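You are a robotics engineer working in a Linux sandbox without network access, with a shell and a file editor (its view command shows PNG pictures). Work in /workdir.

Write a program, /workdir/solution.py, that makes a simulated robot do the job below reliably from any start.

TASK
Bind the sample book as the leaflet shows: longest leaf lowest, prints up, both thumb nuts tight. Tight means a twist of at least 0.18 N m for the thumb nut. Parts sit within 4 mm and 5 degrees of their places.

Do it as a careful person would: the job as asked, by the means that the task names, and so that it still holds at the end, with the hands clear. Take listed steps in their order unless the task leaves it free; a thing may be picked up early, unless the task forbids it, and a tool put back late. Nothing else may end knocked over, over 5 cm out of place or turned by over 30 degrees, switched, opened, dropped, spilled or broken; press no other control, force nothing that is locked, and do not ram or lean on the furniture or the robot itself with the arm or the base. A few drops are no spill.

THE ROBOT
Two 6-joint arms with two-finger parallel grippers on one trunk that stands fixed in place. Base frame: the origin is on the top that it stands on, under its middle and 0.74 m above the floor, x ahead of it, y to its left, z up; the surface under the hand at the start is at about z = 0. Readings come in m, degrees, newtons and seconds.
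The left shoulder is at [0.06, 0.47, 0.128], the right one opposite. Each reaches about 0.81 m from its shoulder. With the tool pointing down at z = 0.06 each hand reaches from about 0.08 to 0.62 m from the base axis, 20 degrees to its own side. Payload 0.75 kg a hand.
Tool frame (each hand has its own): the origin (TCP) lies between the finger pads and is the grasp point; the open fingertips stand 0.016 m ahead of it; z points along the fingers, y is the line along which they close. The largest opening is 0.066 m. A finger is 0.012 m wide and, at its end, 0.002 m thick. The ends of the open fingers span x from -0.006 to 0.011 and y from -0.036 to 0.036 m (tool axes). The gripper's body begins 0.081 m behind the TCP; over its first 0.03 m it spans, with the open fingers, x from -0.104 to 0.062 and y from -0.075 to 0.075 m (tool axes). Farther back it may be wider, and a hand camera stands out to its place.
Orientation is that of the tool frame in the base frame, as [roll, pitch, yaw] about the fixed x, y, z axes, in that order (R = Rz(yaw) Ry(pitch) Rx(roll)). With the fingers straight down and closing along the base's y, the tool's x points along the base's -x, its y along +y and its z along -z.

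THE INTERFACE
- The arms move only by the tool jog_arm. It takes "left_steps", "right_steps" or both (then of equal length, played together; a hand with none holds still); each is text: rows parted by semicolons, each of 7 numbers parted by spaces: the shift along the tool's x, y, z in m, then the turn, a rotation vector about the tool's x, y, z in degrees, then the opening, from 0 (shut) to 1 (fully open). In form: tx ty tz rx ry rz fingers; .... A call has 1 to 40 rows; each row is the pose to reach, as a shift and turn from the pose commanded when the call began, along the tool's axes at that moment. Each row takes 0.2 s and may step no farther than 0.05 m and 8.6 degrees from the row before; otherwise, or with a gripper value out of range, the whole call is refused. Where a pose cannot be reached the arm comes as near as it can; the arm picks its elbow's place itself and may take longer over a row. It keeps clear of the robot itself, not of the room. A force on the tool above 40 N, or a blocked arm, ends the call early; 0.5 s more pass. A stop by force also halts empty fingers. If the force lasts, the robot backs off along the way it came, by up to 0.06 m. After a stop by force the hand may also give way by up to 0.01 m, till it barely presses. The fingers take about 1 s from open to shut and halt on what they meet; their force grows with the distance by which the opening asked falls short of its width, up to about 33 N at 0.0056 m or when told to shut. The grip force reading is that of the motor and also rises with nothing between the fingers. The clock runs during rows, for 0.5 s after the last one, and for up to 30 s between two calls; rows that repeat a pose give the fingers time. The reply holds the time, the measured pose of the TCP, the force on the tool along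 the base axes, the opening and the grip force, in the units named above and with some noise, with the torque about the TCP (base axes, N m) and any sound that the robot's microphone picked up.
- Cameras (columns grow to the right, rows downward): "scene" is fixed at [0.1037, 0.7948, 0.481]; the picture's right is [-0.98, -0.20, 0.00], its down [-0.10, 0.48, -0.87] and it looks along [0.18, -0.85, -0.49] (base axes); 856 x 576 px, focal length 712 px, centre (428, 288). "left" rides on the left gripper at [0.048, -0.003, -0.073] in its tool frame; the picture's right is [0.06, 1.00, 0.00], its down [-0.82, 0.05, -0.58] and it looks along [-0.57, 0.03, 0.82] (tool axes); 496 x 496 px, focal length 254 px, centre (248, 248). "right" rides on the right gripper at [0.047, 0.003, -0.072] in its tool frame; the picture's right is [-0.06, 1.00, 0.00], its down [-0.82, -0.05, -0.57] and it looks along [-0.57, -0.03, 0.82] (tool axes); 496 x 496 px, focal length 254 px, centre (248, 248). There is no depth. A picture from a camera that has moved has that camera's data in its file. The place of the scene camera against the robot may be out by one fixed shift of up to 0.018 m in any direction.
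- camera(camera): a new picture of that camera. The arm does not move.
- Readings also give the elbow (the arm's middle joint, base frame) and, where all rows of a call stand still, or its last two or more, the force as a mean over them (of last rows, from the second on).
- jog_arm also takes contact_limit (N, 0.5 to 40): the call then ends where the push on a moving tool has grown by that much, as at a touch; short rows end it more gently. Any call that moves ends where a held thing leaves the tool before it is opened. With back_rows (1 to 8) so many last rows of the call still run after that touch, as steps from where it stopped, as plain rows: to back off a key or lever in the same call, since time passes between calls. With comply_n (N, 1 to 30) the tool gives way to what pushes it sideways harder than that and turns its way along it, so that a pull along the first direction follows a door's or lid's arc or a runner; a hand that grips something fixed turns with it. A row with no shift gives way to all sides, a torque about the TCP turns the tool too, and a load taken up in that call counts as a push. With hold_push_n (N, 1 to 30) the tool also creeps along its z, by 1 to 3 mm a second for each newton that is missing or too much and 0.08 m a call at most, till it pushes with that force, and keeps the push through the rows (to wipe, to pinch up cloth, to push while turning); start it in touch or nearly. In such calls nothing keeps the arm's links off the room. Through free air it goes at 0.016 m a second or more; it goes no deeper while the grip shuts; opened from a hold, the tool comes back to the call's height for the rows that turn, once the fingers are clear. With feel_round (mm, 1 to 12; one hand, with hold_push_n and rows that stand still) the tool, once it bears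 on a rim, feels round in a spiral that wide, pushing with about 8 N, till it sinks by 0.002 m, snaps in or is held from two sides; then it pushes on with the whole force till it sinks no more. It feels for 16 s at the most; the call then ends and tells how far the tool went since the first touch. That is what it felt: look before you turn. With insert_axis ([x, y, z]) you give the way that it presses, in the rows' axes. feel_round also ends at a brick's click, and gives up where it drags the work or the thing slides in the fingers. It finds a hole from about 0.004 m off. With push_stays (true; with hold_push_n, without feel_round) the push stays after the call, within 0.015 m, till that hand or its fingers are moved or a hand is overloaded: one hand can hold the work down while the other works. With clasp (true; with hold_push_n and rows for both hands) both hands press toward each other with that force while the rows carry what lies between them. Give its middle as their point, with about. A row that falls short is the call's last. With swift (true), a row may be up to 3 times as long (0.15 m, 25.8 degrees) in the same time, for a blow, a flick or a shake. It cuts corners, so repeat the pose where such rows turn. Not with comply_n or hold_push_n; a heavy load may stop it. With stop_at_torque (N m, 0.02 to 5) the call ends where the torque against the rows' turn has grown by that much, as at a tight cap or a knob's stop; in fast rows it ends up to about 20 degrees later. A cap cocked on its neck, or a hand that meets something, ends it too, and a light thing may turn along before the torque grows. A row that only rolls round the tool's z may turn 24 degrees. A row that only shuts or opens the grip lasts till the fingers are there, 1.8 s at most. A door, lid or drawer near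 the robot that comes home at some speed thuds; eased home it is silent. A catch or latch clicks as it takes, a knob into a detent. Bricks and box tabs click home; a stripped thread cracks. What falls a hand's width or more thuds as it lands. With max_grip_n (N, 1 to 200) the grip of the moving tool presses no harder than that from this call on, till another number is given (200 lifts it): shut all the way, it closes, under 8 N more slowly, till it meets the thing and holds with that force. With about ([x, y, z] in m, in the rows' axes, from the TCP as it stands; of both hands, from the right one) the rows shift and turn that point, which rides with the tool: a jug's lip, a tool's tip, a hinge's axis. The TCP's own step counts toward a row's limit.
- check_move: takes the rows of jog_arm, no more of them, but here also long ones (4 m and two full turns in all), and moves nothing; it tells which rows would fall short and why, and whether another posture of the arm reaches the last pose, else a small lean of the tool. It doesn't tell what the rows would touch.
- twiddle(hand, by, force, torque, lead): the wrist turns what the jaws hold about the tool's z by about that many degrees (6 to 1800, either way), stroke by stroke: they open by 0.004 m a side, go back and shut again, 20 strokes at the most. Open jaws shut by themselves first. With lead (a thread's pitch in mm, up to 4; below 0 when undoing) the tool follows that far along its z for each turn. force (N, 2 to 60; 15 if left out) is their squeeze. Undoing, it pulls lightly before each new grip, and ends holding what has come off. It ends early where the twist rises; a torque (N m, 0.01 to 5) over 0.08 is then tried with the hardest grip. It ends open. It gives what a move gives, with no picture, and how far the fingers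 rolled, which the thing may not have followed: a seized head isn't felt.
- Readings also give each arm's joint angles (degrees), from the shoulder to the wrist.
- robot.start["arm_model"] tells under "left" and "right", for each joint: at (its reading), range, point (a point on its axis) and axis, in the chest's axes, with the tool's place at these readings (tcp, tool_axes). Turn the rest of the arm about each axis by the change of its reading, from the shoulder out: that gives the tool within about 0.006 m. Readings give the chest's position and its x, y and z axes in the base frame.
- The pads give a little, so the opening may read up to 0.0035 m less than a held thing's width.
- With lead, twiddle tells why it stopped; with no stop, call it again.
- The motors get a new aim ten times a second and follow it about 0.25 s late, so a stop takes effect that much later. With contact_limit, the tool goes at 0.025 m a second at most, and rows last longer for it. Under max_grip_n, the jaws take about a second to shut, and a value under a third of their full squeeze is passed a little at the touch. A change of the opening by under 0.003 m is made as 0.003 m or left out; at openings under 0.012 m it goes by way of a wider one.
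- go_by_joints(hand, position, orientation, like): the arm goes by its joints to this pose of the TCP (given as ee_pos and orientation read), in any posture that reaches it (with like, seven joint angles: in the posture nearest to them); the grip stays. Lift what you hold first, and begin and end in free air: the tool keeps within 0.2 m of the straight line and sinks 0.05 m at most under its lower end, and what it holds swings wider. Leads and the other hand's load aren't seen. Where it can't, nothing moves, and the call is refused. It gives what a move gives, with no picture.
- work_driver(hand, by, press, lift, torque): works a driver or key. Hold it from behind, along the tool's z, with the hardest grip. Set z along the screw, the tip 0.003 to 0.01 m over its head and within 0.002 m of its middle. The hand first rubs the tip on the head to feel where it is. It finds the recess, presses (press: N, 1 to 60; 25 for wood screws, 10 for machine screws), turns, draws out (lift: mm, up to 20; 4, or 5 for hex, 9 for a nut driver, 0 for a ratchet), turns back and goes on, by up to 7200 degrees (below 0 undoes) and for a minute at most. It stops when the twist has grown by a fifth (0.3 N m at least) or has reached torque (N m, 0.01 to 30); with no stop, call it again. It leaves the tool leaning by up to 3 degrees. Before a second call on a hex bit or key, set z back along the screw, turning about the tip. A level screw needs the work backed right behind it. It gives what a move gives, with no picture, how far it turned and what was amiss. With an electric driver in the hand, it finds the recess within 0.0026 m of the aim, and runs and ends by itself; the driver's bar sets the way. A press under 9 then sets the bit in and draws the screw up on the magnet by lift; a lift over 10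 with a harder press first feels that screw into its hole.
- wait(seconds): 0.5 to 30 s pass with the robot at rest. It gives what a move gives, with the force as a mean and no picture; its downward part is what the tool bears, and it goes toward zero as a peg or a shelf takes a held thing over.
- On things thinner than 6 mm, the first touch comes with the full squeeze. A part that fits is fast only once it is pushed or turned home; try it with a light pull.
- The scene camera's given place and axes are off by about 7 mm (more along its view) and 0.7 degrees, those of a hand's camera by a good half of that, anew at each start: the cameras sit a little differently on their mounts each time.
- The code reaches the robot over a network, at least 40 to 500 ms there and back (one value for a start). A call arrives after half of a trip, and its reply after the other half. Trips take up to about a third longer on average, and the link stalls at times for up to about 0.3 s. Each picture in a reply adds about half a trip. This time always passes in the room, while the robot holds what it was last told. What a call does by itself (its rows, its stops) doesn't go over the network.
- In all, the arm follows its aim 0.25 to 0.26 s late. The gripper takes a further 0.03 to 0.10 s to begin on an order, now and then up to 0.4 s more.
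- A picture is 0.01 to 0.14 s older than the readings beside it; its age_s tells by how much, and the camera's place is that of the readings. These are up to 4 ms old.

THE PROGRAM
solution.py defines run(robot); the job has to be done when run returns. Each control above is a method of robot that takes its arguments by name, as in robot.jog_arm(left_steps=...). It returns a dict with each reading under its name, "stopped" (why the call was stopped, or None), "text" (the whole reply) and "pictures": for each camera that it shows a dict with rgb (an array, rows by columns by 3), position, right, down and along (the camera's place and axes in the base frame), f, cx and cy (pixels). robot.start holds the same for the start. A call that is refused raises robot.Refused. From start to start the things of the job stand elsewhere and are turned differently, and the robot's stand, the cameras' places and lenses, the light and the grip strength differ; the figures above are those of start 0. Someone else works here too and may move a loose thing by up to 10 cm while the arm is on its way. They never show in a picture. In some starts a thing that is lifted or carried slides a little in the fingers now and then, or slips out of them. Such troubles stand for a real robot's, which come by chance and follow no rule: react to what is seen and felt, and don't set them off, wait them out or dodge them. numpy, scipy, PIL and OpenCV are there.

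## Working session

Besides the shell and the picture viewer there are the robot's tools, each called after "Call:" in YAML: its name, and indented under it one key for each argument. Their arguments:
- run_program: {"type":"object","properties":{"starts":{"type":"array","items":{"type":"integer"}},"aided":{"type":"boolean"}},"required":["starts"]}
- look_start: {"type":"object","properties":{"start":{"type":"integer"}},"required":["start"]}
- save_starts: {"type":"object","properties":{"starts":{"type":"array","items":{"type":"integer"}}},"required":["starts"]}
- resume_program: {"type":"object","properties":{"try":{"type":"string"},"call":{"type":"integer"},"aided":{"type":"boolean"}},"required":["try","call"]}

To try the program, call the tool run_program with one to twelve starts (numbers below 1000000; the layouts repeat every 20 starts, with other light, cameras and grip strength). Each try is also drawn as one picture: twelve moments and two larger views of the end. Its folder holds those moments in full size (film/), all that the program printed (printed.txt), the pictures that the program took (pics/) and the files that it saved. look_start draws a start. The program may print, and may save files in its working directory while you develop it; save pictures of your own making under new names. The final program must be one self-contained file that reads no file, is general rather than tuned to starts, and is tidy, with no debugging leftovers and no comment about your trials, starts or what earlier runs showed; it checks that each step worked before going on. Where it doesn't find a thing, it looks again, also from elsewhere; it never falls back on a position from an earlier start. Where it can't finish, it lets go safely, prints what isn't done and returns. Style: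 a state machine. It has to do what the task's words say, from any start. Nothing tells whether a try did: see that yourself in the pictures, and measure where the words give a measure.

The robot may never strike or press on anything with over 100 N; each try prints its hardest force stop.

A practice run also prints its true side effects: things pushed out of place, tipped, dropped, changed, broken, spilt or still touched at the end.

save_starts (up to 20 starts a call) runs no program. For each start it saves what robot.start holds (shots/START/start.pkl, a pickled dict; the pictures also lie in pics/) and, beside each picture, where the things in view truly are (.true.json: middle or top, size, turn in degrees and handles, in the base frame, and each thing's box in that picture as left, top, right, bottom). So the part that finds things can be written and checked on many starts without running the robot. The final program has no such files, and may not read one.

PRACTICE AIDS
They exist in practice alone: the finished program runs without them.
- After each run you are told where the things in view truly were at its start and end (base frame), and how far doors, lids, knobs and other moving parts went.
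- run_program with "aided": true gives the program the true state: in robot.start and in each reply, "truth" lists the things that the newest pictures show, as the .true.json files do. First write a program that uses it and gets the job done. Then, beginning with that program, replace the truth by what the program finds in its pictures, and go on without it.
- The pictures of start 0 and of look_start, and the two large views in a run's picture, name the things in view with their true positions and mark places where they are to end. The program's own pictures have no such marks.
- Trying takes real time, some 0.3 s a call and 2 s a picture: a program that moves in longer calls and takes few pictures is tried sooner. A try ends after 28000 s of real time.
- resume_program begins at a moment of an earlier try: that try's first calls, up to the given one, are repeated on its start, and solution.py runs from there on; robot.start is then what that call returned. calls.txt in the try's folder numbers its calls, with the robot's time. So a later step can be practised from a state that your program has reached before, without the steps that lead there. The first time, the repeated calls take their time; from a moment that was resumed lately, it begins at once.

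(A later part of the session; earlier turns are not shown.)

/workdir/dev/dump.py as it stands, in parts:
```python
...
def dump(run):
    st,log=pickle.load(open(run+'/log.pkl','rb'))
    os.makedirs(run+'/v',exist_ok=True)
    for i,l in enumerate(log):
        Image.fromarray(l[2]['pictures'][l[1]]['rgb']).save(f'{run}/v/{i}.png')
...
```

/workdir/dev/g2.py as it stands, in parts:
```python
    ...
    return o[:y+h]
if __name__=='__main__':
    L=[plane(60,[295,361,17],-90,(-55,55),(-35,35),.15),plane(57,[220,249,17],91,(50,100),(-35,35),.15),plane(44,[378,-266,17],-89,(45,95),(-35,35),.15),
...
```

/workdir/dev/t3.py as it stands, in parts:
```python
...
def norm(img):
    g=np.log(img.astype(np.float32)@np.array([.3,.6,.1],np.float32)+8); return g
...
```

```bash
mkdir -p /workdir/src && cd /workdir/src && cat > a_head.py <<'E'
"""Binds the sample book: leaves (longest first), spacer collars, binding bar, thumb nuts.

Lengths are in mm and angles in degrees. The world frame lies on the table under the middle of the
book back, with y along the book and away from its posts. Each arm learns where it truly is in that
frame from the print on the book back, as its hand camera sees it.
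"""
import itertools

import cv2
import numpy as np
from scipy.spatial.transform import Rotation

# ---------------------------------------------------------------- poses


def frame(rotation=None, shift=(0, 0, 0)):
    pose = np.eye(4)
    if rotation is not None:
        pose[:3, :3] = rotation
    pose[:3, 3] = shift
    return pose


def shifted(x=0.0, y=0.0, z=0.0):
    return frame(shift=(x, y, z))


def twist(motion):
    """Pose from a rotation vector and a shift."""
    motion = np.asarray(motion, float)
    return frame(cv2.Rodrigues(np.radians(motion[:3]))[0], motion[3:])


def untwist(pose):
    return np.r_[Rotation.from_matrix(pose[:3, :3]).as_rotvec(degrees=True), pose[:3, 3]]


def inverse(pose):
    return frame(pose[:3, :3].T, -pose[:3, 3] @ pose[:3, :3])


def apply(pose, points):
    return np.asarray(points, float) @ pose[:3, :3].T + pose[:3, 3]


def flat(x, y, z=0.0, yaw=0.0):
    return twist([0, 0, yaw, x, y, z])


def yaw_of(pose):
    return np.degrees(np.arctan2(pose[1, 0], pose[0, 0]))


def tilt_of(pose):
    return np.degrees(np.arccos(np.clip(pose[2, 2], -1, 1)))


def wrapped(angle):
    return (angle + 180) % 360 - 180


def pointing_down(x, y, z, yaw, pitch=0.0):
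    """Tool pose with its camera side towards yaw, and that side raised by pitch."""
    return flat(x, y, z, yaw) @ np.diag([1.0, -1, -1, 1]) @ twist([0, pitch, 0, 0, 0, 0])


def between(a, b, share):
    step = untwist(inverse(a) @ b)
    return a @ twist(step * share)


def box_corners(low, high):
    return np.array(list(itertools.product(*zip(low, high))), float)


def grid(xs, ys, z):
    return np.stack(np.broadcast_arrays(xs[:, None], ys[None, :], float(z)), -1)


class Trouble(Exception):
    """A step did not work out."""


E
cat > b_arm.py <<'E'
# ---------------------------------------------------------------- arms

JOINTS = [0, 1, 3, 4, 5, 6]
OPENING = 66.0
CAMERA_MOUNTS = {
    "left": frame(Rotation.from_euler("xyz", [-35.1, 0, 86.6], degrees=True).as_matrix(), (48, -3, -73)),
    "right": frame(Rotation.from_euler("xyz", [-35.1, 0, 93.4], degrees=True).as_matrix(), (48, 3, -73)),
}


def camera_pose(picture):
    axes = np.c_[picture["right"], picture["down"], picture["along"]]
    return frame(Rotation.from_matrix(axes).as_matrix(), np.array(picture["position"]) * 1000)


def tool_reading(reply, side):
    turn = Rotation.from_euler("xyz", reply[side + "_orientation"], degrees=True)
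    return frame(turn.as_matrix(), np.array(reply[side + "_ee_pos"]) * 1000)


class Chain:
    """The kinematics of one arm as the robot itself reckons them, in the base frame."""

    WEIGHT_CARRIED = 9.8 * np.array([.8, .9, .9]) * (np.arange(6)[:, None] <= [1, 2, 5])

    def __init__(self, model, chest):
        self.rest = np.array(model["at"])[JOINTS]
        self.limits = np.array(model["range"])[JOINTS]
        self.points = (np.array(model["point"])[JOINTS] + chest) * 1000
        axes = np.array(model["axis"])[JOINTS]
        self.axes = axes / np.linalg.norm(axes, axis=1)[:, None]
        turn = Rotation.from_matrix(np.array(model["tool_axes"]).T)
        self.tool = frame(turn.as_matrix(), (np.array(model["tcp"]) + chest) * 1000)

    def links(self, joints):
        """Tool pose, and a point and the axis of each joint."""
        turn, shift = np.eye(3), np.zeros(3)
        points, axes = np.empty((6, 3)), np.empty((6, 3))
        for i, angle in enumerate(np.radians(joints - self.rest)):
            points[i], axes[i] = turn @ self.points[i] + shift, turn @ self.axes[i]
            turn = turn @ cv2.Rodrigues(self.axes[i] * angle)[0]
            shift = points[i] - turn @ self.points[i]
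        return frame(turn, shift) @ self.tool, points, axes

    def forward(self, joints):
        return self.links(joints)[0]

    def load(self, joints):
        """Torque of the arm's own weight at each joint, in N m."""
        tool, points, axes = self.links(joints)
        masses = np.array([points[1] + points[2], points[2] + points[4], points[4] + tool[:3, 3]]) / 2
        lever = masses[None] - points[:, None]
        moment = axes[:, None, 1] * lever[..., 0] - axes[:, None, 0] * lever[..., 1]
        return (moment * self.WEIGHT_CARRIED).sum(1) / 1000

    def solve(self, goal, seed):
        joints = np.array(seed, float)
        for _ in range(25):
            tool, points, axes = self.links(joints)
            turn = np.radians(untwist(goal @ inverse(tool))[:3])
            error = np.r_[goal[:3, 3] - tool[:3, 3], turn * 200]
            if np.linalg.norm(error) < .01:
                return joints
            slope = np.c_[np.cross(axes, tool[:3, 3] - points), axes * 200].T
            step = np.degrees(np.linalg.solve(slope.T @ slope + 5 * np.eye(6), slope.T @ error))
            joints += step * min(1, 30 / np.abs(step).max())
        return None

    def seed(self, goal):
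        """Joint angles of the usual elbow-up posture, near to those that reach the goal."""
        tool, points, _ = self.links(self.rest)
        wrist = apply(goal @ inverse(tool), points[4])
        bearing = [np.degrees(np.arctan2(*(p - points[0])[1::-1])) for p in (points[4], wrist)]
        joints = np.array([self.rest[0] + wrapped(bearing[1] - bearing[0]) * self.axes[0, 2], 10, 70, 0, 100, 0])
        tool, _, axes = self.links(joints)
        joints[5] = wrapped((yaw_of(goal) - yaw_of(tool)) * np.sign(axes[5, 2]))
        return joints


class Calibration:
    """Kalman filter from the joint readings to the true pose of the hand camera in the world.

    The rows of the state are: place of the base, joint offsets, joint sag for each N m, place of the
    camera on the hand, and joint play, which holds only as long as the joints move little.
    """

    SPREAD = np.array([[.1, .1, 5, 50, 50, 3], [2] * 6, [.01, .2, .3, .5, .5, .01], [.4, .4, .4, 4, 4, 4],
                       [.1, .1, .1, .15, .15, .15]])

    def __init__(self, chain, mount):
        self.chain, self.mount = chain, mount
        self.state = np.zeros((5, 6))
        self.covariance = np.diag(self.SPREAD.ravel() ** 2)
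        self.joints = chain.rest

    @property
    def base(self):
        return twist(self.state[0])

    def camera(self, joints, state=None):
        base, offset, sag, mount, play = self.state if state is None else state
        tool = self.chain.forward(joints + offset + play + sag * self.chain.load(joints))
        return twist(base) @ tool @ twist(mount) @ self.mount

    def solve(self, camera, seed=None):
        """Joint readings at which the camera has this pose, or None."""
        base, offset, sag, mount, play = self.state
        goal = inverse(twist(base)) @ camera @ inverse(twist(mount) @ self.mount)
        bent = self.chain.solve(goal, self.chain.seed(goal) if seed is None else seed)
        if bent is None:
            return None
        joints = bent - offset - play
        return joints - sag * self.chain.load(joints - sag * self.chain.load(joints))

    def moved_to(self, joints):
        kept = np.ones((5, 6))
        kept[4] = np.exp(-np.abs(joints - self.joints) / 3 - .03)
        self.joints = joints
        self.state *= kept
        self.covariance *= np.outer(kept, kept)
        self.covariance += np.diag(((1 - kept ** 2) * self.SPREAD ** 2).ravel())

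    def _slope(self, state):
        back = inverse(self.camera(self.joints, state))
        steps = np.eye(30).reshape(30, 5, 6) * .01
        return np.array([untwist(self.camera(self.joints, state + step) @ back) / .01 for step in steps]).T

    def camera_covariance(self):
        slope = self._slope(self.state)
        return slope @ self.covariance @ slope.T

    def _gain(self, slope, noise):
        return self.covariance @ slope.T @ np.linalg.inv(slope @ self.covariance @ slope.T + noise)

    def observe_camera(self, camera, noise):
        state = self.state
        for _ in range(3):
            slope = self._slope(state)
            gain = self._gain(slope, noise)
            miss = untwist(camera @ inverse(self.camera(self.joints, state))) + slope @ (state - self.state).ravel()
            state = self.state + (gain @ miss).reshape(5, 6)
        self.state = state
        self.covariance -= gain @ slope @ self.covariance

    def observe_row(self, row, value, spread):
        slope = np.eye(30)[6 * row:6 * row + 6]
        gain = self._gain(slope, np.diag(np.square(spread)))
        self.state = self.state + (gain @ (value - self.state[row])).reshape(5, 6)
        self.covariance -= gain @ slope @ self.covariance


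class Arm:
    """Moves one arm to true poses in the world, making up for the friction in its soft joints."""

    STILL = np.array([.025, .03, .03, .08, .08, .2])

    def __init__(self, robot, side):
        start = robot.start
        self.robot, self.side = robot, side
        self.chain = Chain(start["arm_model"][side], np.array(start["chest position"]))
        self.mount = CAMERA_MOUNTS[side]
        self.calibration = Calibration(self.chain, self.mount)
        self.given_mount = inverse(tool_reading(start, side)) @ camera_pose(start["pictures"][side])
        self.opening = OPENING
        self.held = self.grasp = None
        self.take_readings(start, anchor=True)

    def take_readings(self, reply, anchor=False):
        rough = np.array(reply[self.side + "_joint angles"])[JOINTS]
        fine = self.chain.solve(tool_reading(reply, self.side), rough)
        self.joints = rough if fine is None else fine
        self.width = reply[self.side + "_gripper_width"] * 1000
        self.calibration.moved_to(self.joints)
        if anchor:
            self.aim, self.trim = self.joints.copy(), np.zeros(6)

    def tool(self, joints=None):
        return self.calibration.camera(self.joints if joints is None else joints) @ inverse(self.mount)

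    def solve(self, tool, seed=None, margin=1.0):
        """Joint readings that put the tool at this pose, or None if it is out of reach."""
        joints = self.calibration.solve(tool @ self.mount, seed)
        if joints is None:
            return None
        low, high = self.chain.limits.T
        inside = (joints > low + margin + 1).all() and (joints < high - margin - 1).all()
        return joints if inside and joints[2] > low[2] + 3 * margin else None

    def _friction(self, joints):
        """How far each joint's aim has to lead it before it moves."""
        return np.array([.13, .17 + .08 * abs(self.chain.load(joints)[1]), .4, .18, .18, .15])

    def _jog(self, aims, **options):
        """Sends the aim through these joint angles."""
        poses = [self.chain.forward(self.aim)]
        dense = []
        for before, after in zip([self.aim] + aims, aims):
            for count in itertools.count(1):
                leg = [before + (after - before) * (k + 1) / count for k in range(count)]
                leg_poses = [self.chain.forward(aim) for aim in leg]
                steps = np.array([untwist(inverse(a) @ b) for a, b in zip(poses[-1:] + leg_poses, leg_poses)])
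                if np.linalg.norm(steps[:, :3], axis=1).max() < 8 and np.linalg.norm(steps[:, 3:], axis=1).max() < 36:
                    break
            dense += leg
            poses += leg_poses
        for first in range(0, len(dense), 40):
            rows = [np.r_[np.roll(untwist(inverse(poses[first]) @ pose), 3) / [1e3, 1e3, 1e3, 1, 1, 1],
                          self.opening / OPENING] for pose in poses[first + 1:first + 41]]
            text = "; ".join(" ".join(f"{value:.6f}" for value in row) for row in rows)
            reply = self.robot.jog_arm(**{self.side + "_steps": text}, **options)
            self.aim = dense[first + len(rows) - 1]
            self.take_readings(reply)
            if reply["stopped"] or np.abs(self.aim - self.joints).max() > 6:
                self.take_readings(reply, anchor=True)
                raise Trouble(f"the {self.side} arm was stopped ({reply['stopped']})")

    def follow(self, path, learn=True):
        """Goes through these joint readings; with learn, what is left over corrects later moves."""
        aims, before, lead = [], self.joints, self.aim - self.joints
        for joints in path:
            moving = np.abs(joints - before) > self.STILL
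            way = np.sign(joints - before)
            new_lead = np.where(moving, self.trim + way * self._friction(joints), lead)
            if np.abs(new_lead - lead).max() > .2:
                aims.append(before + new_lead)
            before, lead = np.where(moving, joints, before), new_lead
            aims.append(before + lead)
        self._jog(aims)
        if learn:
            self.trim = np.clip(self.trim + np.where(moving, before - self.joints, 0), -2, 2)

    def line(self, goal, step=12.0, learn=True):
        """Goes straight to a pose close by."""
        start = self.tool()
        count = max(1, int(np.ceil(np.linalg.norm(goal[:3, 3] - start[:3, 3]) / step)))
        path = [self.joints]
        for k in range(count):
            path.append(self.solve(between(start, goal, (k + 1) / count), path[-1], margin=0))
            if path[-1] is None:
                raise Trouble(f"a pose is out of the {self.side} arm's reach")
        self.follow(path[1:], learn)

    def settle(self, goal, tolerance=.5, tries=4):
        """Goes straight to a pose in free air and corrects until it is met."""
        for _ in range(tries):
            miss = untwist(inverse(self.tool()) @ goal)
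            if np.linalg.norm(miss[3:]) < tolerance and np.linalg.norm(miss[:3]) < tolerance:
                break
            self.line(goal)

    def fingers(self, opening, force=200):
        self.opening = opening
        self._jog([self.aim] * 3, max_grip_n=force)

    def picture(self):
        data = self.robot.camera(camera=self.side)["pictures"][self.side]
        joints = self.chain.solve(camera_pose(data) @ inverse(self.given_mount), self.joints)
        if joints is not None:
            self.joints = self.calibration.joints = joints
        picture = Picture(data, self.calibration.camera(self.joints))
        picture.hide_fingers(self.tool(), self.width)
        return picture


E
cat > c_vision.py <<'E'
# ---------------------------------------------------------------- pictures

FINGERTIP = 16.25


def finger_outline(width, sign):
    """Corners of a finger as its hand camera sees them, in the tool frame: outer edge, tip, inner edge."""
    corners = np.array([[17.03, 19.25, -25.1], [8.3, 2.42, FINGERTIP], [8.55, -.12, FINGERTIP],
                        [-1.39, -.12, FINGERTIP], [-20.22, 5.22, -35.1]])
    return (corners + [0, width / 2, 0]) * [1, sign, 1]


def sample(image, pixels, border=cv2.BORDER_CONSTANT):
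    pixels = np.clip(pixels, -1e4, 1e4).astype(np.float32)
    return cv2.remap(image, pixels[..., 0], pixels[..., 1], cv2.INTER_LINEAR, borderMode=border)


def blurred(image, sigma):
    return cv2.GaussianBlur(image.astype(np.float32), (0, 0), sigma)


def local_mean(image, weight, sigma):
    return blurred(image * weight, sigma) / (blurred(weight, sigma) + 1e-6)


class Picture:
    """A hand camera's picture, with the camera's pose in the world and the pixels that show the scene."""

    def __init__(self, data, camera):
        self.rgb = np.asarray(data["rgb"], np.float32)
        self.log = np.log(self.rgb @ np.float32([.3, .6, .1]) + 8)
        self.focal, self.middle = data["f"], np.array([data["cx"], data["cy"]]) - .5
        self.camera = camera
        self.free = np.zeros(self.rgb.shape[:2], np.float32)
        self.free[2:-18, 2:-2] = 1

    def project(self, points, camera=None):
        seen = apply(inverse(self.camera if camera is None else camera), points)
        return self.focal * seen[..., :2] / np.maximum(seen[..., 2:], 1) + self.middle

    def hide_fingers(self, tool, width):
        for sign in (-1, 1):
            outer, *tip, inner = self.project(apply(tool, finger_outline(width, sign)))
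            outline = [tip[0] + 6 * (outer - tip[0]), *tip, tip[2] + 8 * (inner - tip[2])]
            self._blank(self.free, np.array(outline + [[outline[0][0], outline[-1][1]]]), 5)

    def without(self, solids):
        """The free pixels less those that these solids, given by their corners, may cover."""
        free = self.free.copy()
        for corners in solids:
            self._blank(free, self.project(corners), 3)
        return free

    @staticmethod
    def _blank(mask, pixels, margin):
        hull = cv2.convexHull(np.clip(pixels, -2e4, 2e4).round().astype(np.int32))
        cv2.fillConvexPoly(mask, hull, 0)
        cv2.polylines(mask, [hull], True, 0, 2 * margin)


# ---------------------------------------------------------------- the print on the book back

BOARD_TOP = 14.0
BOARD_HALF = np.array([58.0, 118.0])
PRINT_PERIOD = np.array([45.623, 26.189])
PRINT_PHASE = np.array([12.996, 14.891])
PRINT_WAVES = [(7, 7, -139), (2, 2, 119), (8, 8, 105), (6, 6, 103), (3, 5, -87), (4, 4, -78), (1, 3, 75),
               (9, 9, -72), (3, 1, 72), (5, 3, -53), (9, 5, 43), (3, 7, -33), (6, 4, 33), (7, 5, 33),
               (9, 7, 32), (6, 8, -30), (1, 9, 29), (10, 2, -28), (13, 3, -27), (7, 9, 25)]


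def lozenge_print(points, blur):
    """Brightness of the book back's lozenge print at points of the world, blurred by so many mm."""
    phase = np.arange(128) / 128 * 2 * np.pi
    tile = sum(size * np.exp(-2 * np.sum((np.pi * blur * np.array([h, k]) / PRINT_PERIOD) ** 2))
               * np.outer(np.cos(k * phase), np.cos(h * phase)) for h, k, size in PRINT_WAVES)
    cells = (points[..., :2] - PRINT_PHASE) / PRINT_PERIOD % 1 * 128
    return sample((tile / tile.std()).astype(np.float32), cells, cv2.BORDER_WRAP)


def print_match(seen, model, weight, sigma):
    """Local correlation between a picture of the board's plane and the print."""
    spread = local_mean(seen * seen, weight, sigma) + 1e-4
    return local_mean(seen * model, weight, sigma) / np.sqrt(spread * local_mean(model * model, weight, sigma) + 1e-9)


def align_print(picture, free, camera, covariance, low, high, blurs):
    """Refines the camera's pose on the print between the corners low and high.

    Gives the pose, the information that the picture holds on it, and the matching area in square mm.
    """
    prior, stiffness = camera, np.linalg.inv(covariance)
    for blur in blurs:
        cell = max(.6, blur / 2)
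        points = grid(np.arange(low[0], high[0], cell), np.arange(low[1], high[1], cell), BOARD_TOP)
        weight = (sample(free, picture.project(points, camera)) > .99).astype(np.float32)
        if weight.sum() * cell ** 2 < 300:
            return prior, np.zeros((6, 6)), 0.0
        model = lozenge_print(points, np.hypot(blur, .25))
        along_x, along_y = (slope[weight > 0] for slope in np.gradient(model, cell))
        model = model - local_mean(model, weight, 5 / cell)
        used = points[weight > 0]
        for _ in range(4):
            seen = local_mean(sample(picture.log, picture.project(points, camera)), weight, blur / cell)
            seen -= local_mean(seen, weight, 5 / cell)
            match = print_match(seen, model, weight, 5 / cell)[weight > 0]
            gain = np.sqrt(local_mean(seen ** 2, weight, 8 / cell) / (local_mean(model ** 2, weight, 8 / cell) + 1e-6))
            error = (seen / (gain + .002) - model)[weight > 0]
            ray = used - camera[:3, 3]
            pull = np.c_[along_x, along_y, -(along_x * ray[:, 0] + along_y * ray[:, 1]) / ray[:, 2]]
            slope = np.c_[np.radians(np.cross(used, pull)), pull]
            trust = np.clip(match + .3, .1, 1) ** 3 / (1 + error ** 2) * (cell / (4 + 4 * blur)) ** 2
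            information = (slope.T * trust) @ slope
            pull_back = stiffness @ untwist(camera @ inverse(prior))
            camera = twist(np.linalg.solve(information + stiffness, (slope.T * trust) @ error - pull_back)) @ camera
    return camera, information, float((match > .55).sum() * cell ** 2)


def print_guesses(picture):
    """Places and turns of the world frame that fit a patch of the picture to the print, best first."""
    cell, radius = 1.5, 33
    x, y = picture.camera[:2, 3]
    xs, ys = np.arange(x - 330, x + 330, cell), np.arange(y - 330, y + 330, cell)
    pixels = picture.project(grid(xs, ys, BOARD_TOP))
    weight = sample(picture.free, pixels)
    seen = local_mean(sample(picture.log, pixels), weight, 1.5 / cell)
    seen = (seen - local_mean(seen, weight, 4 / cell)) * weight
    seen /= np.sqrt(blurred(seen ** 2, 8 / cell)) + .005
    span = np.arange(-radius, radius + .1, cell)
    patch = grid(span, span, 0)
    guesses = []
    for yaw in range(0, 180, 5):
        model = lozenge_print(apply(flat(*PRINT_PHASE, 0, -yaw), patch), 1.5) * (np.linalg.norm(patch, axis=2) < radius)
        _, score, _, (column, row) = cv2.minMaxLoc(cv2.matchTemplate(seen, model, cv2.TM_CCORR))
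        guesses.append((score, flat(xs[row] + radius, ys[column] + radius, 0, yaw) @ shifted(*-PRINT_PHASE)))
    return [guess for _, guess in sorted(guesses, key=lambda pair: -pair[0])[:4]]


def place_outline(picture, camera):
    """Of the frames that the repeating print allows, the one whose board best covers the print seen.

    Gives the camera's pose in that frame and the share of the board that shows the print.
    """
    cell = 1.25
    span = np.arange(-260, 260, cell)
    points = grid(span, span, BOARD_TOP)
    pixels = picture.project(points, camera)
    weight = sample(picture.free, pixels)
    seen = local_mean(sample(picture.log, pixels), weight, 1 / cell)
    seen -= local_mean(seen, weight, 4 / cell)
    match = print_match(seen, lozenge_print(points, 1.2), weight, 3 / cell) * weight
    size = tuple((2 * BOARD_HALF[::-1] / cell).round().astype(int))
    cover, shown = cv2.blur(match - .3 * weight, size), cv2.blur(np.float32(match > .4), size)
    options = []
    for i, j, yaw in itertools.product(range(-6, 7), range(-12, 13), (0, 180)):
        if (i + j) % 2 == 0:
            board = flat(*(PRINT_PHASE + PRINT_PERIOD * [i, j] / 2), 0, yaw) @ shifted(*-PRINT_PHASE)
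            row, column = ((board[:2, 3] - span[0]) / cell).round().astype(int)
            options.append((cover[row, column], shown[row, column], board))
    _, share, board = max(options, key=lambda option: option[0])
    return inverse(board) @ camera, share


def find_board(picture):
    """The camera's pose in the world from one picture, and the share of the board seen; or None, 0."""
    loose = np.diag(np.square([4, 4, 6, 25, 25, 15]))
    best = None, 0.0
    for guess in print_guesses(picture):
        camera = inverse(guess) @ picture.camera
        for radius, blurs in ((33, (2, 1.2)), (55, (2, 1.2))):
            camera, _, area = align_print(picture, picture.free, camera, loose,
                                          PRINT_PHASE - radius, PRINT_PHASE + radius, blurs)
        if area < 2000:
            continue
        for _ in range(2):
            camera, share = place_outline(picture, camera)
            camera, _, _ = align_print(picture, picture.free, camera, loose, 2 - BOARD_HALF, BOARD_HALF - 2, (2, 1))
        if share > best[1]:
            best = camera, share
        if share > .7:
            break
    return best


E
cat > /workdir/dev/mk.py <<'E'
import sys,glob
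parts=sorted(glob.glob('/workdir/src/[a-z]_*.py'))
code=''.join(open(p).read() for p in parts)
open('/workdir/dev/sol.py','w').write(code)
if len(sys.argv)>1:
    extra=''.join('\n\n'+open('/workdir/dev/'+a+'.py').read() for a in sys.argv[1:] if a!='final')
    open('/workdir/solution.py','w').write(code.rstrip('\n')+'\n'+extra)
E
cd /workdir/dev; python3 mk.py; cat > u1.py <<'E'
from sol import *
import pickle,json,time,sys
np.set_printoptions(suppress=True,linewidth=160,precision=1)
for s in range(20):
    d=pickle.load(open(f'../shots/{s}/start.pkl','rb'))
    B=[t for c in('scene','left','right') for t in json.load(open(f'../shots/{s}/pics/000_{c}.true.json'))['things'] if t['name']=='sample book back'][0]['centre']
    for h in('left','right'):
        p=Picture(d['pictures'][h],camera_pose(d['pictures'][h])); p.hide_fingers(p.camera@inverse(CAMERA_MOUNTS[h]),66)
        t=time.time(); cam,share=find_board(p)
        if cam is None: print(s,h,'none',(p.camera[:3,3]-np.array(B)*1e3)); continue
        e=shifted(B[0]*1e3,B[1]*1e3)@cam
        print(s,h,'%.2f'%share,untwist(e@inverse(p.camera))[:3],e[:3,3]-p.camera[:3,3],(p.camera[:3,3]-np.array(B)*1e3),'%.1fs'%(time.time()-t))
E
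export OMP_NUM_THREADS=1 OPENBLAS_NUM_THREADS=1; python3 u1.py
```

```text
0 left 0.34 [-0.6 -1.8  2.1] [-3.3  0.2 -4.4] [ 41.2  99.3 255.5] 1.2s
0 right 0.79 [-2.1 -0.4 -0.1] [-3.6  1.6 11. ] [   4.6 -152.6  331.3] 0.4s
1 left 0.46 [ 0.   0.6 -0.9] [-0.9  4.4  0.8] [ 39.7 106.2 255.9] 1.2s
1 right 0.64 [-3.9 -3.1 -1.9] [ 1.9  5.1 -2.1] [ -26.5 -197.6  361.4] 1.4s
2 left 0.93 [-0.1  2.5 -1.7] [ 4.2 11.8  7.8] [-13.3  61.6 254.5] 0.4s
2 right 0.14 [ 0.6  0.5 -1.7] [2.8 2.6 5.3] [  52.9 -256.3  303.6] 1.1s
3 left 0.85 [-1.6  3.4  0.3] [6.7 7.9 7.8] [-63.2  59.7 254.8] 0.5s
3 right 0.92 [5.2 1.9 0. ] [-3.8 -3.2  4.6] [ -53.3 -220.4  377.4] 0.5s
4 left 0.49 [-1.3  1.1 -2.3] [-2.9  7.1  3.3] [ 50.   40.4 257.6] 1.1s
4 right 0.40 [ 2.7 -1.  -4.5] [-9.1  2.8  4.6] [  28.7 -232.5  333.3] 0.9sTraceback (most recent call last):
  File "/workdir/dev/u1.py", line 6, in <module>
    B=[t for c in('scene','left','right') for t in json.load(open(f'../shots/{s}/pics/000_{c}.true.json'))['things'] if t['name']=='sample book back'][0]['centre']
      ~~~~~~~~~~~~~~~~~~~~~~~~~~~~~~~~~~~~~~~~~~~~~~~~~~~~~~~~~~~~~~~~~~~~~~~~~~~~~~~~~~~~~~~~~~~~~~~~~~~~~~~~~~~~~~~~~~~~~~~~~~~~~~~~~~~~~~~~~~~~~~~~^^^
IndexError: list index out of range
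```

```bash
cd /workdir/src && cat > e_scene.py <<'E'
# ---------------------------------------------------------------- the things of the job

POST_LINE, POST_X, PIN_X = -92.0, 43.0, 15.0
POST_TOP, PIN_TOP = 56.6, 45.0
LEAF_LENGTHS = {"blue": 212, "red": 194, "green": 176, "purple": 158,
                "yellow": 140, "grey": 122, "pink": 104, "cream": 86}
RAIL_TOP = 14.0


class Solid:
    """A box, given by two corners in its own frame."""

    def __init__(self, pose, low, high):
        self.pose, self.low, self.high = pose, np.array(low, float), np.array(high, float)

    def corners(self, pose=None, margin=0.0):
        return apply(self.pose if pose is None else pose, box_corners(self.low - margin, self.high + margin))

    def distance(self, points):
        local = apply(inverse(self.pose), points)
        gap = np.maximum(self.low - local, local - self.high)
        return np.linalg.norm(np.maximum(gap, 0), axis=-1) + np.minimum(gap.max(-1), 0)


class Part(Solid):
    """A loose part. Its origin lies in its underside, midway between its holes (x, y, radius)."""

    def __init__(self, kind, name, low, high, holes):
        super().__init__(None, low, high)
        self.kind, self.name, self.holes = kind, name, holes
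        self.round = kind in ("collar", "nut")
        self.height, self.width = self.high[2], 2 * self.high[1]
        self.placed = False


def make_parts():
    """All loose parts, in the order in which they go on."""
    pins = [(0, y, 3.3) for y in (-PIN_X, PIN_X)]
    leaves = [Part("leaf", colour, (14 - length, -27, 0), (14, 27, 3), pins) for colour, length in LEAF_LENGTHS.items()]
    collars = [Part("collar", "collar", (-10, -10, 0), (10, 10, 25), [(0, 0, 4.45)]) for _ in range(2)]
    bar_holes = [(-POST_X, 0, 4.8), (-PIN_X, 0, 3.8), (PIN_X, 0, 3.8), (POST_X, 0, 4.8)]
    bar = Part("bar", "bar", (-56, -12, 0), (56, 12, 10), bar_holes)
    nuts = [Part("nut", "nut", (-13.85, -13.85, 0), (13.85, 13.85, 14), [(0, 0, 4.1)]) for _ in range(2)]
    return leaves + collars + [bar] + nuts


def hand_points(opening):
    """Points on the fingers and the body of a hand, in the tool frame."""
    fingers = [(x, sign * (opening / 2 + y), FINGERTIP - up) for up in (0, 5, 10, 17, 25, 35, 48, 62, 78)
               for x in np.linspace(-1.4 - .37 * up, 8.6 + .2 * up, 3) for y in (.1 * up, 2.4 + .41 * up)
               for sign in (-1, 1)]
    body = [(x, y, z) for x in (-106, -60, -15, 30, 64) for y in (-76, -25, 25, 76) for z in (-80, -115)]
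    camera = list(itertools.product((40, 85), (-30, 30), (-58, -100)))
    upper = list(itertools.product((-122, -20, 90), (-76, 76), (-140, -190)))
    return np.array(fingers + body + camera + upper)


class Scene:
    """What is known of the things on the table."""

    def __init__(self):
        self.parts = make_parts()
        self.posts = [Solid(shifted(x, POST_LINE), (-r, -r, BOARD_TOP), (r, r, top))
                      for reach, r, top in ((POST_X, 4, POST_TOP), (PIN_X, 2.5, PIN_TOP)) for x in (-reach, reach)]
        self.book = [Solid(np.eye(4), (-x, -y, 0), (x, y, z))
                     for x, y, z in ((58, 118, BOARD_TOP), (72, 90, 10), (40, 132, 10))]
        self.mast = self.leaflet = None

    def lying(self, but=None):
        return [part for part in self.parts if part.pose is not None and part is not but]

    def clearance(self, points, but=None):
        """Least distance of the points from the table and all that stands on it."""
        low = points[points[:, 2] < POST_TOP + 40]
        gaps = [points[:, 2].min()] + [solid.distance(points).min() for solid in (self.mast, self.leaflet) if solid]
        if len(low):
            gaps += [solid.distance(low).min() for solid in self.book + self.posts + self.lying(but)]
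        return min(gaps)


E
cat > /workdir/dev/shim.py <<'E'
import pickle, time as _time, traceback
np.set_printoptions(suppress=True,linewidth=170,precision=2)
class Rec:
    """records all replies"""
    def __init__(s,robot):
        s._r=robot; s.start=robot.start; s.Refused=robot.Refused; s.n=0; s.f=open('calls.pkl','wb'); pickle.dump(('start',{},robot.start),s.f); s.truth=robot.start.get('truth'); s.last=robot.start
    def __getattr__(s,name):
        def call(**kw):
            r=getattr(s._r,name)(**kw); s.n+=1
            if r.get('pictures'): s.truth=r.get('truth')
            if 'time_s' in r and 'left_ee_pos' in r: s.last=r
            pickle.dump((name,kw,r),s.f); s.f.flush(); return r
        return call
LOG=open('log.txt','w') if __name__!='sol' else None
def log(*a):
    print(*a,file=LOG,flush=True)
E
cat > /workdir/dev/c1.py <<'E'
def travel(arm,goal):
    q=arm.solve(goal)
    if q is None: log('unreachable',goal[:3,3]); return False
    arm.follow([q]); return True
def run(robot):
    r=Rec(robot); arms={s:Arm(r,s) for s in('left','right')}; sg={'left':1,'right':-1}; shots=[]; T={}
    def snap(a,tag,extra=None):
        p=a.picture()
        for t in r.truth or []: T[(t['name'],tuple(t['centre']))]=t
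        shots.append(dict(tag=tag,side=a.side,rgb=p.rgb.astype(np.uint8),camera=p.camera,joints=a.joints.copy(),width=a.width,state=a.calibration.state.copy(),truth=r.truth,extra=extra)); return p
    def park(a): travel(a,a.calibration.base@pointing_down(230,430*sg[a.side],230,180-0*sg[a.side] if 0 else 0))
    for s in('left','right'): park(arms[s])
    for s,a in arms.items():
        g=sg[s]
        travel(a,pointing_down(290,g*60,230,0 ,10) ); p=snap(a,'first')
        cam,share=find_board(p); log(s,'share',share)
        d=cam@inverse(p.camera); yaw=yaw_of(d); sh=cam[:3,3]-apply(flat(0,0,0,yaw),p.camera[:3,3])
        a.calibration.state[0]=[0,0,yaw,sh[0],sh[1],0]
        a.calibration.observe_camera(cam,np.diag(np.square([.3,.3,.3,1.5,1.5,1.5])))
        for (x,y,z,yaw,pitch) in [(0,g*30,130,180+g*60,15),(0,g*20,100,g*-90 if 0 else -90,10),(20,g*50,110,90,10),(0,g*60,200,180-g*40,20)]:
            if not travel(a,pointing_down(x,y,z,yaw,pitch)): continue
            p=snap(a,'book'); C=a.calibration.camera_covariance()
            cam,H,area=align_print(p,p.free,p.camera,C,2-BOARD_HALF,BOARD_HALF-2,(2.5,1.5,.8,.4))
            log(s,'book',area,untwist(cam@inverse(p.camera)),np.sqrt(np.diag(C)),np.sqrt(np.diag(np.linalg.inv(H+1e-9*np.eye(6)))))
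            if area>3000: a.calibration.observe_camera(cam,np.linalg.inv(H)+np.diag(np.square([.03,.03,.03,.1,.1,.1]))); shots[-1]['camera']=cam
        log(a.calibration.state)
        B=a.calibration.base
        for (x,y,yaw,pitch) in [(330,60,180+g*40,25),(330,300,180,25),(330,300,0,25),(200,130,0,25),(330,130,0,25),(180,300,0,25)]:
            if travel(a,B@pointing_down(x,g*y,230,180-yaw if 0 else yaw,pitch)): snap(a,'survey')
        park(a)
    book=[t for k,t in T.items() if k[0]=='sample book back'][0]; O=np.array(book['centre'])*1e3; O[2]=0
    rng=np.random.default_rng(0)
    for s,a in arms.items():
        for k,t in sorted(T.items(),key=lambda kt:kt[1]['centre'][1]):
            c=np.array(t['centre'])*1e3
            if 'sample' in k[0] or (c[1]>0)!=(s=='left'): continue
            top=t['foot_top_z'][1]*1e3; c=c-O
            if 'leaf' in k[0]:
                L=t['size'][0]*1e3; goals=[flat(c[0],c[1],0,t['yaw'])@pointing_down(L/2-14-40,0,75,0,pt)@shifted(-0,0,0) for pt in (15,0)]
            elif 'bar' in k[0]: goals=[pointing_down(c[0],c[1],70,t['yaw']+y,0) for y in(90,-90)]
            else: goals=[pointing_down(c[0],c[1],top+50,y,0) for y in rng.permutation([90,-90])]
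            for goal in goals:
                if a.solve(goal) is None or (c[0]+O[0]>490) or np.hypot(*(c+O)[:2])<170: continue
                travel(a,shifted(z=70)@goal); a.line(goal); 
                for i in range(3):
                    log(s,'miss',i,untwist(inverse(goal)@a.tool())); a.settle(goal,.3,1)
                snap(a,'hover',t); a.line(shifted(z=70)@goal,40); break
        park(a)
    pickle.dump((O,list(T.values()),shots,{s:a.calibration.state for s,a in arms.items()}),open('shots.pkl','wb'))
E
cd /workdir; python3 dev/mk.py shim c1
```

```text
(no output)
```

Call:
run_program:
  starts: [2]
  aided: true

```text
start 2: the program ran to its end; ended at 220 s after 124 calls; force stops 0; side effects: none; picture: runs/006_start2/film.png
truly, at the start (base frame, m): blue wave leaf middle [0.374, 0.221, 0.016], turned -86.0 degrees; red fern leaf middle [0.21, -0.335, 0.016], turned -90.0 degrees; green grass leaf middle [0.22, 0.225, 0.016], turned 90.0 degrees; purple vine leaf middle [0.375, -0.354, 0.016], turned -96.0 degrees; yellow lozenge leaf middle [0.295, 0.165, 0.016], turned -90.0 degrees; grey scroll leaf middle [0.291, -0.429, 0.016], turned -91.0 degrees; pink blossom leaf middle [0.292, -0.29, 0.016], turned 91.0 degrees; cream title leaf middle [0.29, 0.312, 0.016], turned -89.0 degrees; binding bar middle [0.142, -0.109, 0.005], turned 154.0 degrees; spacer collar middle [0.393, -0.129, 0.012], turned 109.0 degrees; spacer collar middle [0.471, -0.173, 0.012], turned 151.0 degrees; thumb nut middle [0.035, 0.097, 0.007], turned 109.0 degrees; thumb nut middle [0.057, -0.068, 0.007], turned 150.0 degrees; sample book back middle [0.255, -0.07, 0.028], turned -90.0 degrees; sample book leaflet middle [0.614, -0.046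, 0.133], turned -92.0 degrees
truly, at the end (base frame, m): blue wave leaf middle [0.374, 0.221, 0.016], turned -86.0 degrees; red fern leaf middle [0.21, -0.335, 0.016], turned -90.0 degrees; green grass leaf middle [0.22, 0.225, 0.016], turned 90.0 degrees; purple vine leaf middle [0.375, -0.354, 0.016], turned -96.0 degrees; yellow lozenge leaf middle [0.295, 0.165, 0.016], turned -90.0 degrees; grey scroll leaf middle [0.291, -0.429, 0.016], turned -91.0 degrees; pink blossom leaf middle [0.292, -0.29, 0.016], turned 91.0 degrees; cream title leaf middle [0.29, 0.312, 0.016], turned -89.0 degrees; binding bar middle [0.142, -0.109, 0.005], turned 154.0 degrees; spacer collar middle [0.393, -0.129, 0.012], turned 109.0 degrees; spacer collar middle [0.471, -0.173, 0.012], turned 151.0 degrees; thumb nut middle [0.035, 0.097, 0.007], turned 109.0 degrees; thumb nut middle [0.057, -0.068, 0.007], turned 150.0 degrees; sample book back middle [0.255, -0.07, 0.028], turned -90.0 degrees
```

```bash
cd /workdir; head -70 runs/006_start2/log.txt; cat > dev/sv.py <<'E'
import pickle,sys,numpy as np,cv2
def pack(L,W=1600):
    o=np.zeros((4000,W,3),np.uint8); x=y=h=0
    for a in L:
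        if x+a.shape[1]>W: x=0;y+=h;h=0
        o[y:y+a.shape[0],x:x+a.shape[1]]=a; x+=a.shape[1]+2; h=max(h,a.shape[0]+2)
    return o[:y+h]
def label(im,t):
    im=np.ascontiguousarray(im); cv2.putText(im,t,(3,14),0,.5,(0,0,0),3); cv2.putText(im,t,(3,14),0,.5,(0,255,255)); return im
def save(L,name='a',W=1600): cv2.imwrite(f'/workdir/pics/{name}.png',pack(L,W)[...,::-1])
if __name__=='__main__':
    O,T,shots,_=pickle.load(open(sys.argv[1]+'/shots.pkl','rb')); sc=float(sys.argv[2])
    save([label(cv2.resize(s['rgb'],None,fx=sc,fy=sc,interpolation=cv2.INTER_AREA),f"{i} {s['side'][0]} {s['tag']}") for i,s in enumerate(shots) if s['tag'] in sys.argv[3:]])
E
python3 dev/sv.py runs/006_start2 .53 first book survey
```

```text
left share 0.8415543
left book 22188.239999999998 [-0.38 -0.66  0.08  0.7  -0.68 -1.01] [0.91 0.9  0.54 8.65 7.7  4.21] [0.12 0.25 0.05 0.07 0.04 0.13]
left book 20700.36 [-0.04 -0.04 -0.13 -0.55 -0.71  0.62] [0.26 0.29 0.25 1.67 1.32 1.26] [0.13 0.19 0.05 0.07 0.05 0.17]
left book 22638.96 [-0.06  0.09  0.21  1.41 -0.02 -0.47] [0.5  0.43 0.23 2.56 3.1  2.12] [0.09 0.14 0.05 0.07 0.07 0.14]
unreachable [  0.  60. 200.]
[[  -0.01    0.02    0.04 -243.42   75.41    0.23]
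 [  -0.11   -0.47   -0.23    2.53    2.09   -0.97]
 [  -0.      0.01   -0.03    0.03    0.01   -0.  ]
 [   0.26   -0.28    0.04    0.84    1.6     0.08]
 [   0.01    0.01    0.     -0.     -0.01    0.09]]
right share 0.86795247
right book 21980.879999999997 [ 0.41  0.5  -0.42  3.53 -1.16  0.68] [0.95 0.97 0.64 7.81 8.02 3.19] [0.13 0.26 0.05 0.07 0.04 0.13]
right book 24774.48 [-0.26 -0.13 -0.05  0.04 -1.58 -0.69] [0.45 0.4  0.29 2.93 2.98 1.84] [0.08 0.13 0.05 0.06 0.05 0.12]
right book 16628.399999999998 [ 0.09 -0.08 -0.06  1.17 -0.07 -0.08] [0.29 0.31 0.23 1.62 1.58 1.38] [0.2  0.31 0.06 0.09 0.05 0.22]
right book 19499.04 [-0.   -0.07  0.07  0.23 -0.13  0.58] [0.31 0.27 0.2  1.85 2.13 1.15] [0.18 0.41 0.05 0.11 0.07 0.25]
[[  -0.01   -0.02   -1.   -250.5    72.55    0.36]
 [   0.1    -0.13    0.14    0.73   -0.15    0.94]
 [   0.      0.03   -0.     -0.01   -0.13    0.  ]
 [  -0.11    0.31    0.04   -1.75    0.65   -0.75]
 [  -0.02   -0.03   -0.02   -0.04    0.01   -0.04]]
left miss 0 [ 0.3   0.14  0.15  1.28 -0.68 -1.22]
left miss 1 [-0.09  0.04 -0.23  0.27 -0.31  1.32]
left miss 2 [-0.48 -0.34  0.08 -1.04  1.06  0.09]
left miss 0 [ 0.17  0.19  0.03  1.74  0.3  -1.54]
left miss 1 [-0.04 -0.01  0.12  0.27  0.72  1.58]
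left miss 2 [-0.08 -0.12 -0.15  1.2  -0.61 -0.69]
left miss 0 [ 0.29  0.29 -0.38  1.05 -1.83 -1.4 ]
left miss 1 [ 0.05 -0.25  0.45 -0.65 -0.04  1.01]
left miss 2 [ 0.1   0.05  0.28 -0.02  0.22 -0.19]
left miss 0 [-0.03  0.19  0.02  1.5   0.34 -0.01]
left miss 1 [ 0.08 -0.11  0.4   0.02 -0.19  1.53]
left miss 2 [ 0.21  0.19 -0.08 -0.06 -0.73  0.54]
right miss 0 [-0.15  0.01  0.13 -1.2  -0.98 -0.88]
right miss 1 [-0.24  0.02  0.13 -0.25 -0.08  1.02]
right miss 2 [ 0.21 -0.19 -0.06  0.32  0.21  0.03]
right miss 0 [-0.06  0.26 -0.04 -0.24 -1.94 -1.36]
right miss 1 [-0.39 -0.03  0.06 -1.03 -0.11  0.25]
right miss 2 [ 0.42  0.05  0.07  0.71 -0.78  1.36]
right miss 0 [-0.13  0.21  0.08  1.06  0.43 -1.22]
right miss 1 [0.04 0.   0.18 0.53 0.02 0.8 ]
right miss 2 [-0.06  0.21  0.18 -0.03 -0.99  0.25]
right miss 0 [-0.09  0.14  0.2  -1.9   1.25  0.56]
right miss 1 [-0.15 -0.16  0.39 -2.32  1.11  0.24]
right miss 2 [-0.04 -0.16  0.39  1.03  0.28 -0.93]
right miss 0 [ 0.16 -0.38  0.22  0.09 -0.24 -1.65]
right miss 1 [-0.24  0.13  0.13 -0.14  1.16  1.05]
right miss 2 [-0.34  0.33 -0.17  0.57  0.69 -1.45]
right miss 0 [-0.08 -0.16  0.28 -2.26  0.22 -1.15]
right miss 1 [-0.29 -0.06 -0.12  0.01  1.56  0.36]
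right miss 2 [ 0.01 -0.16 -0.31 -1.55 -0.46  0.35]
right miss 0 [ 0.38  0.04 -0.07 -0.01 -2.3  -1.21]
right miss 1 [ 0.29  0.14  0.03  0.24 -1.55  1.19]
right miss 2 [-0.02 -0.25  0.03  0.03  1.52 -0.93]
```

View /workdir/pics/a.png

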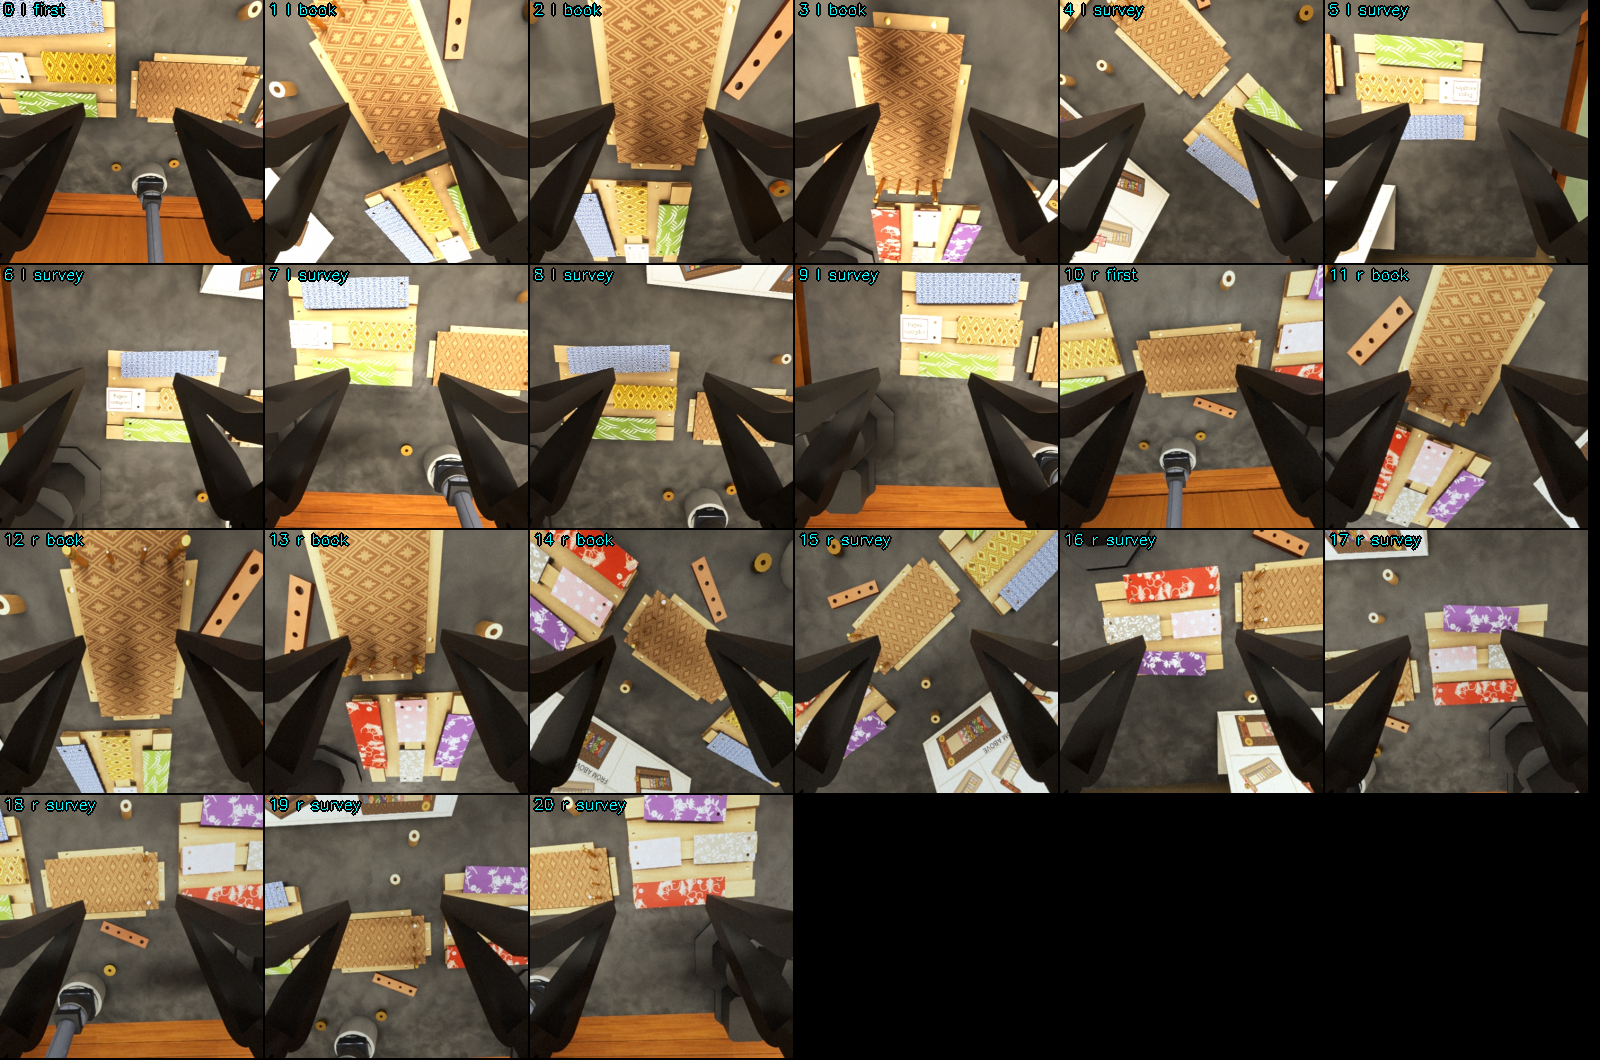

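```bash
cd /workdir; cat > dev/c2.py <<'E'
def run(robot):
    r=Rec(robot); a=Arm(r,'right'); out=[]
    q=a.solve(pointing_down(300,-150,120,-90,5)); a.follow([q]); 
    def step(d,tag,hold=0):
        a._jog([a.aim+d]*(1+hold)); q1=a.joints.copy(); p=r.camera(camera='right')['pictures']['right'] if tag=='c' else None
        q2=a.chain.solve(camera_pose(p)@inverse(a.given_mount),a.joints) if p else q1
        out.append((tag,a.aim.copy(),q1,q2)); log(tag,d[1],(a.aim-q1),q1-q,q2-q1 if p else '')
    one=np.ones(6)
    step(one*2,'c')
    for i in range(12): step(one*.06,'a')
    for i in range(22): step(-one*.08,'b')
    for i in range(12): step(one*.2,'c' if i%3==0 else 'd')
    for i in range(8): step(-one*.4,'e')
    for i in range(6): step(one*.8,'f')
    for i in range(4): step(-one*2,'g')
    for i in range(4): step(-one*.2,'h',3)
    pickle.dump(out,open('out.pkl','wb'))
E
python3 dev/mk.py shim c2
```

```text
(no output)
```

Call:
run_program:
  starts: [2]
  aided: true

```text
start 2: the program ran to its end; ended at 60 s after 75 calls; force stops 0; side effects: none; picture: runs/007_start2/film.png
truly, at the start (base frame, m): blue wave leaf middle [0.374, 0.221, 0.016], turned -86.0 degrees; red fern leaf middle [0.21, -0.335, 0.016], turned -90.0 degrees; green grass leaf middle [0.22, 0.225, 0.016], turned 90.0 degrees; purple vine leaf middle [0.375, -0.354, 0.016], turned -96.0 degrees; yellow lozenge leaf middle [0.295, 0.165, 0.016], turned -90.0 degrees; grey scroll leaf middle [0.291, -0.429, 0.016], turned -91.0 degrees; pink blossom leaf middle [0.292, -0.29, 0.016], turned 91.0 degrees; cream title leaf middle [0.29, 0.312, 0.016], turned -89.0 degrees; binding bar middle [0.142, -0.109, 0.005], turned 154.0 degrees; spacer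 collar middle [0.393, -0.129, 0.012], turned 109.0 degrees; spacer collar middle [0.471, -0.173, 0.012], turned 151.0 degrees; thumb nut middle [0.035, 0.097, 0.007], turned 109.0 degrees; thumb nut middle [0.057, -0.068, 0.007], turned 150.0 degrees; sample book back middle [0.255, -0.07, 0.028], turned -90.0 degrees; sample book leaflet middle [0.614, -0.046, 0.133], turned -92.0 degrees
truly, at the end (base frame, m): blue wave leaf middle [0.374, 0.221, 0.016], turned -86.0 degrees; red fern leaf middle [0.21, -0.335, 0.016], turned -90.0 degrees; green grass leaf middle [0.22, 0.225, 0.016], turned 90.0 degrees; purple vine leaf middle [0.375, -0.354, 0.016], turned -96.0 degrees; yellow lozenge leaf middle [0.295, 0.165, 0.016], turned -90.0 degrees; grey scroll leaf middle [0.291, -0.429, 0.016], turned -91.0 degrees; pink blossom leaf middle [0.292, -0.29, 0.016], turned 91.0 degrees; cream title leaf middle [0.29, 0.312, 0.016], turned -89.0 degrees; binding bar middle [0.142, -0.109, 0.005], turned 154.0 degrees; spacer collar middle [0.393, -0.129, 0.012], turned 109.0 degrees; spacer collar middle [0.471, -0.173, 0.012], turned 151.0 degrees; thumb nut middle [0.035, 0.097, 0.007], turned 109.0 degrees; thumb nut middle [0.057, -0.068, 0.007], turned 150.0 degrees; sample book back middle [0.256, -0.069, 0.028], turned -90.0 degrees; sample book leaflet middle [0.614, -0.046, 0.133], turned -92.0 degrees
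```

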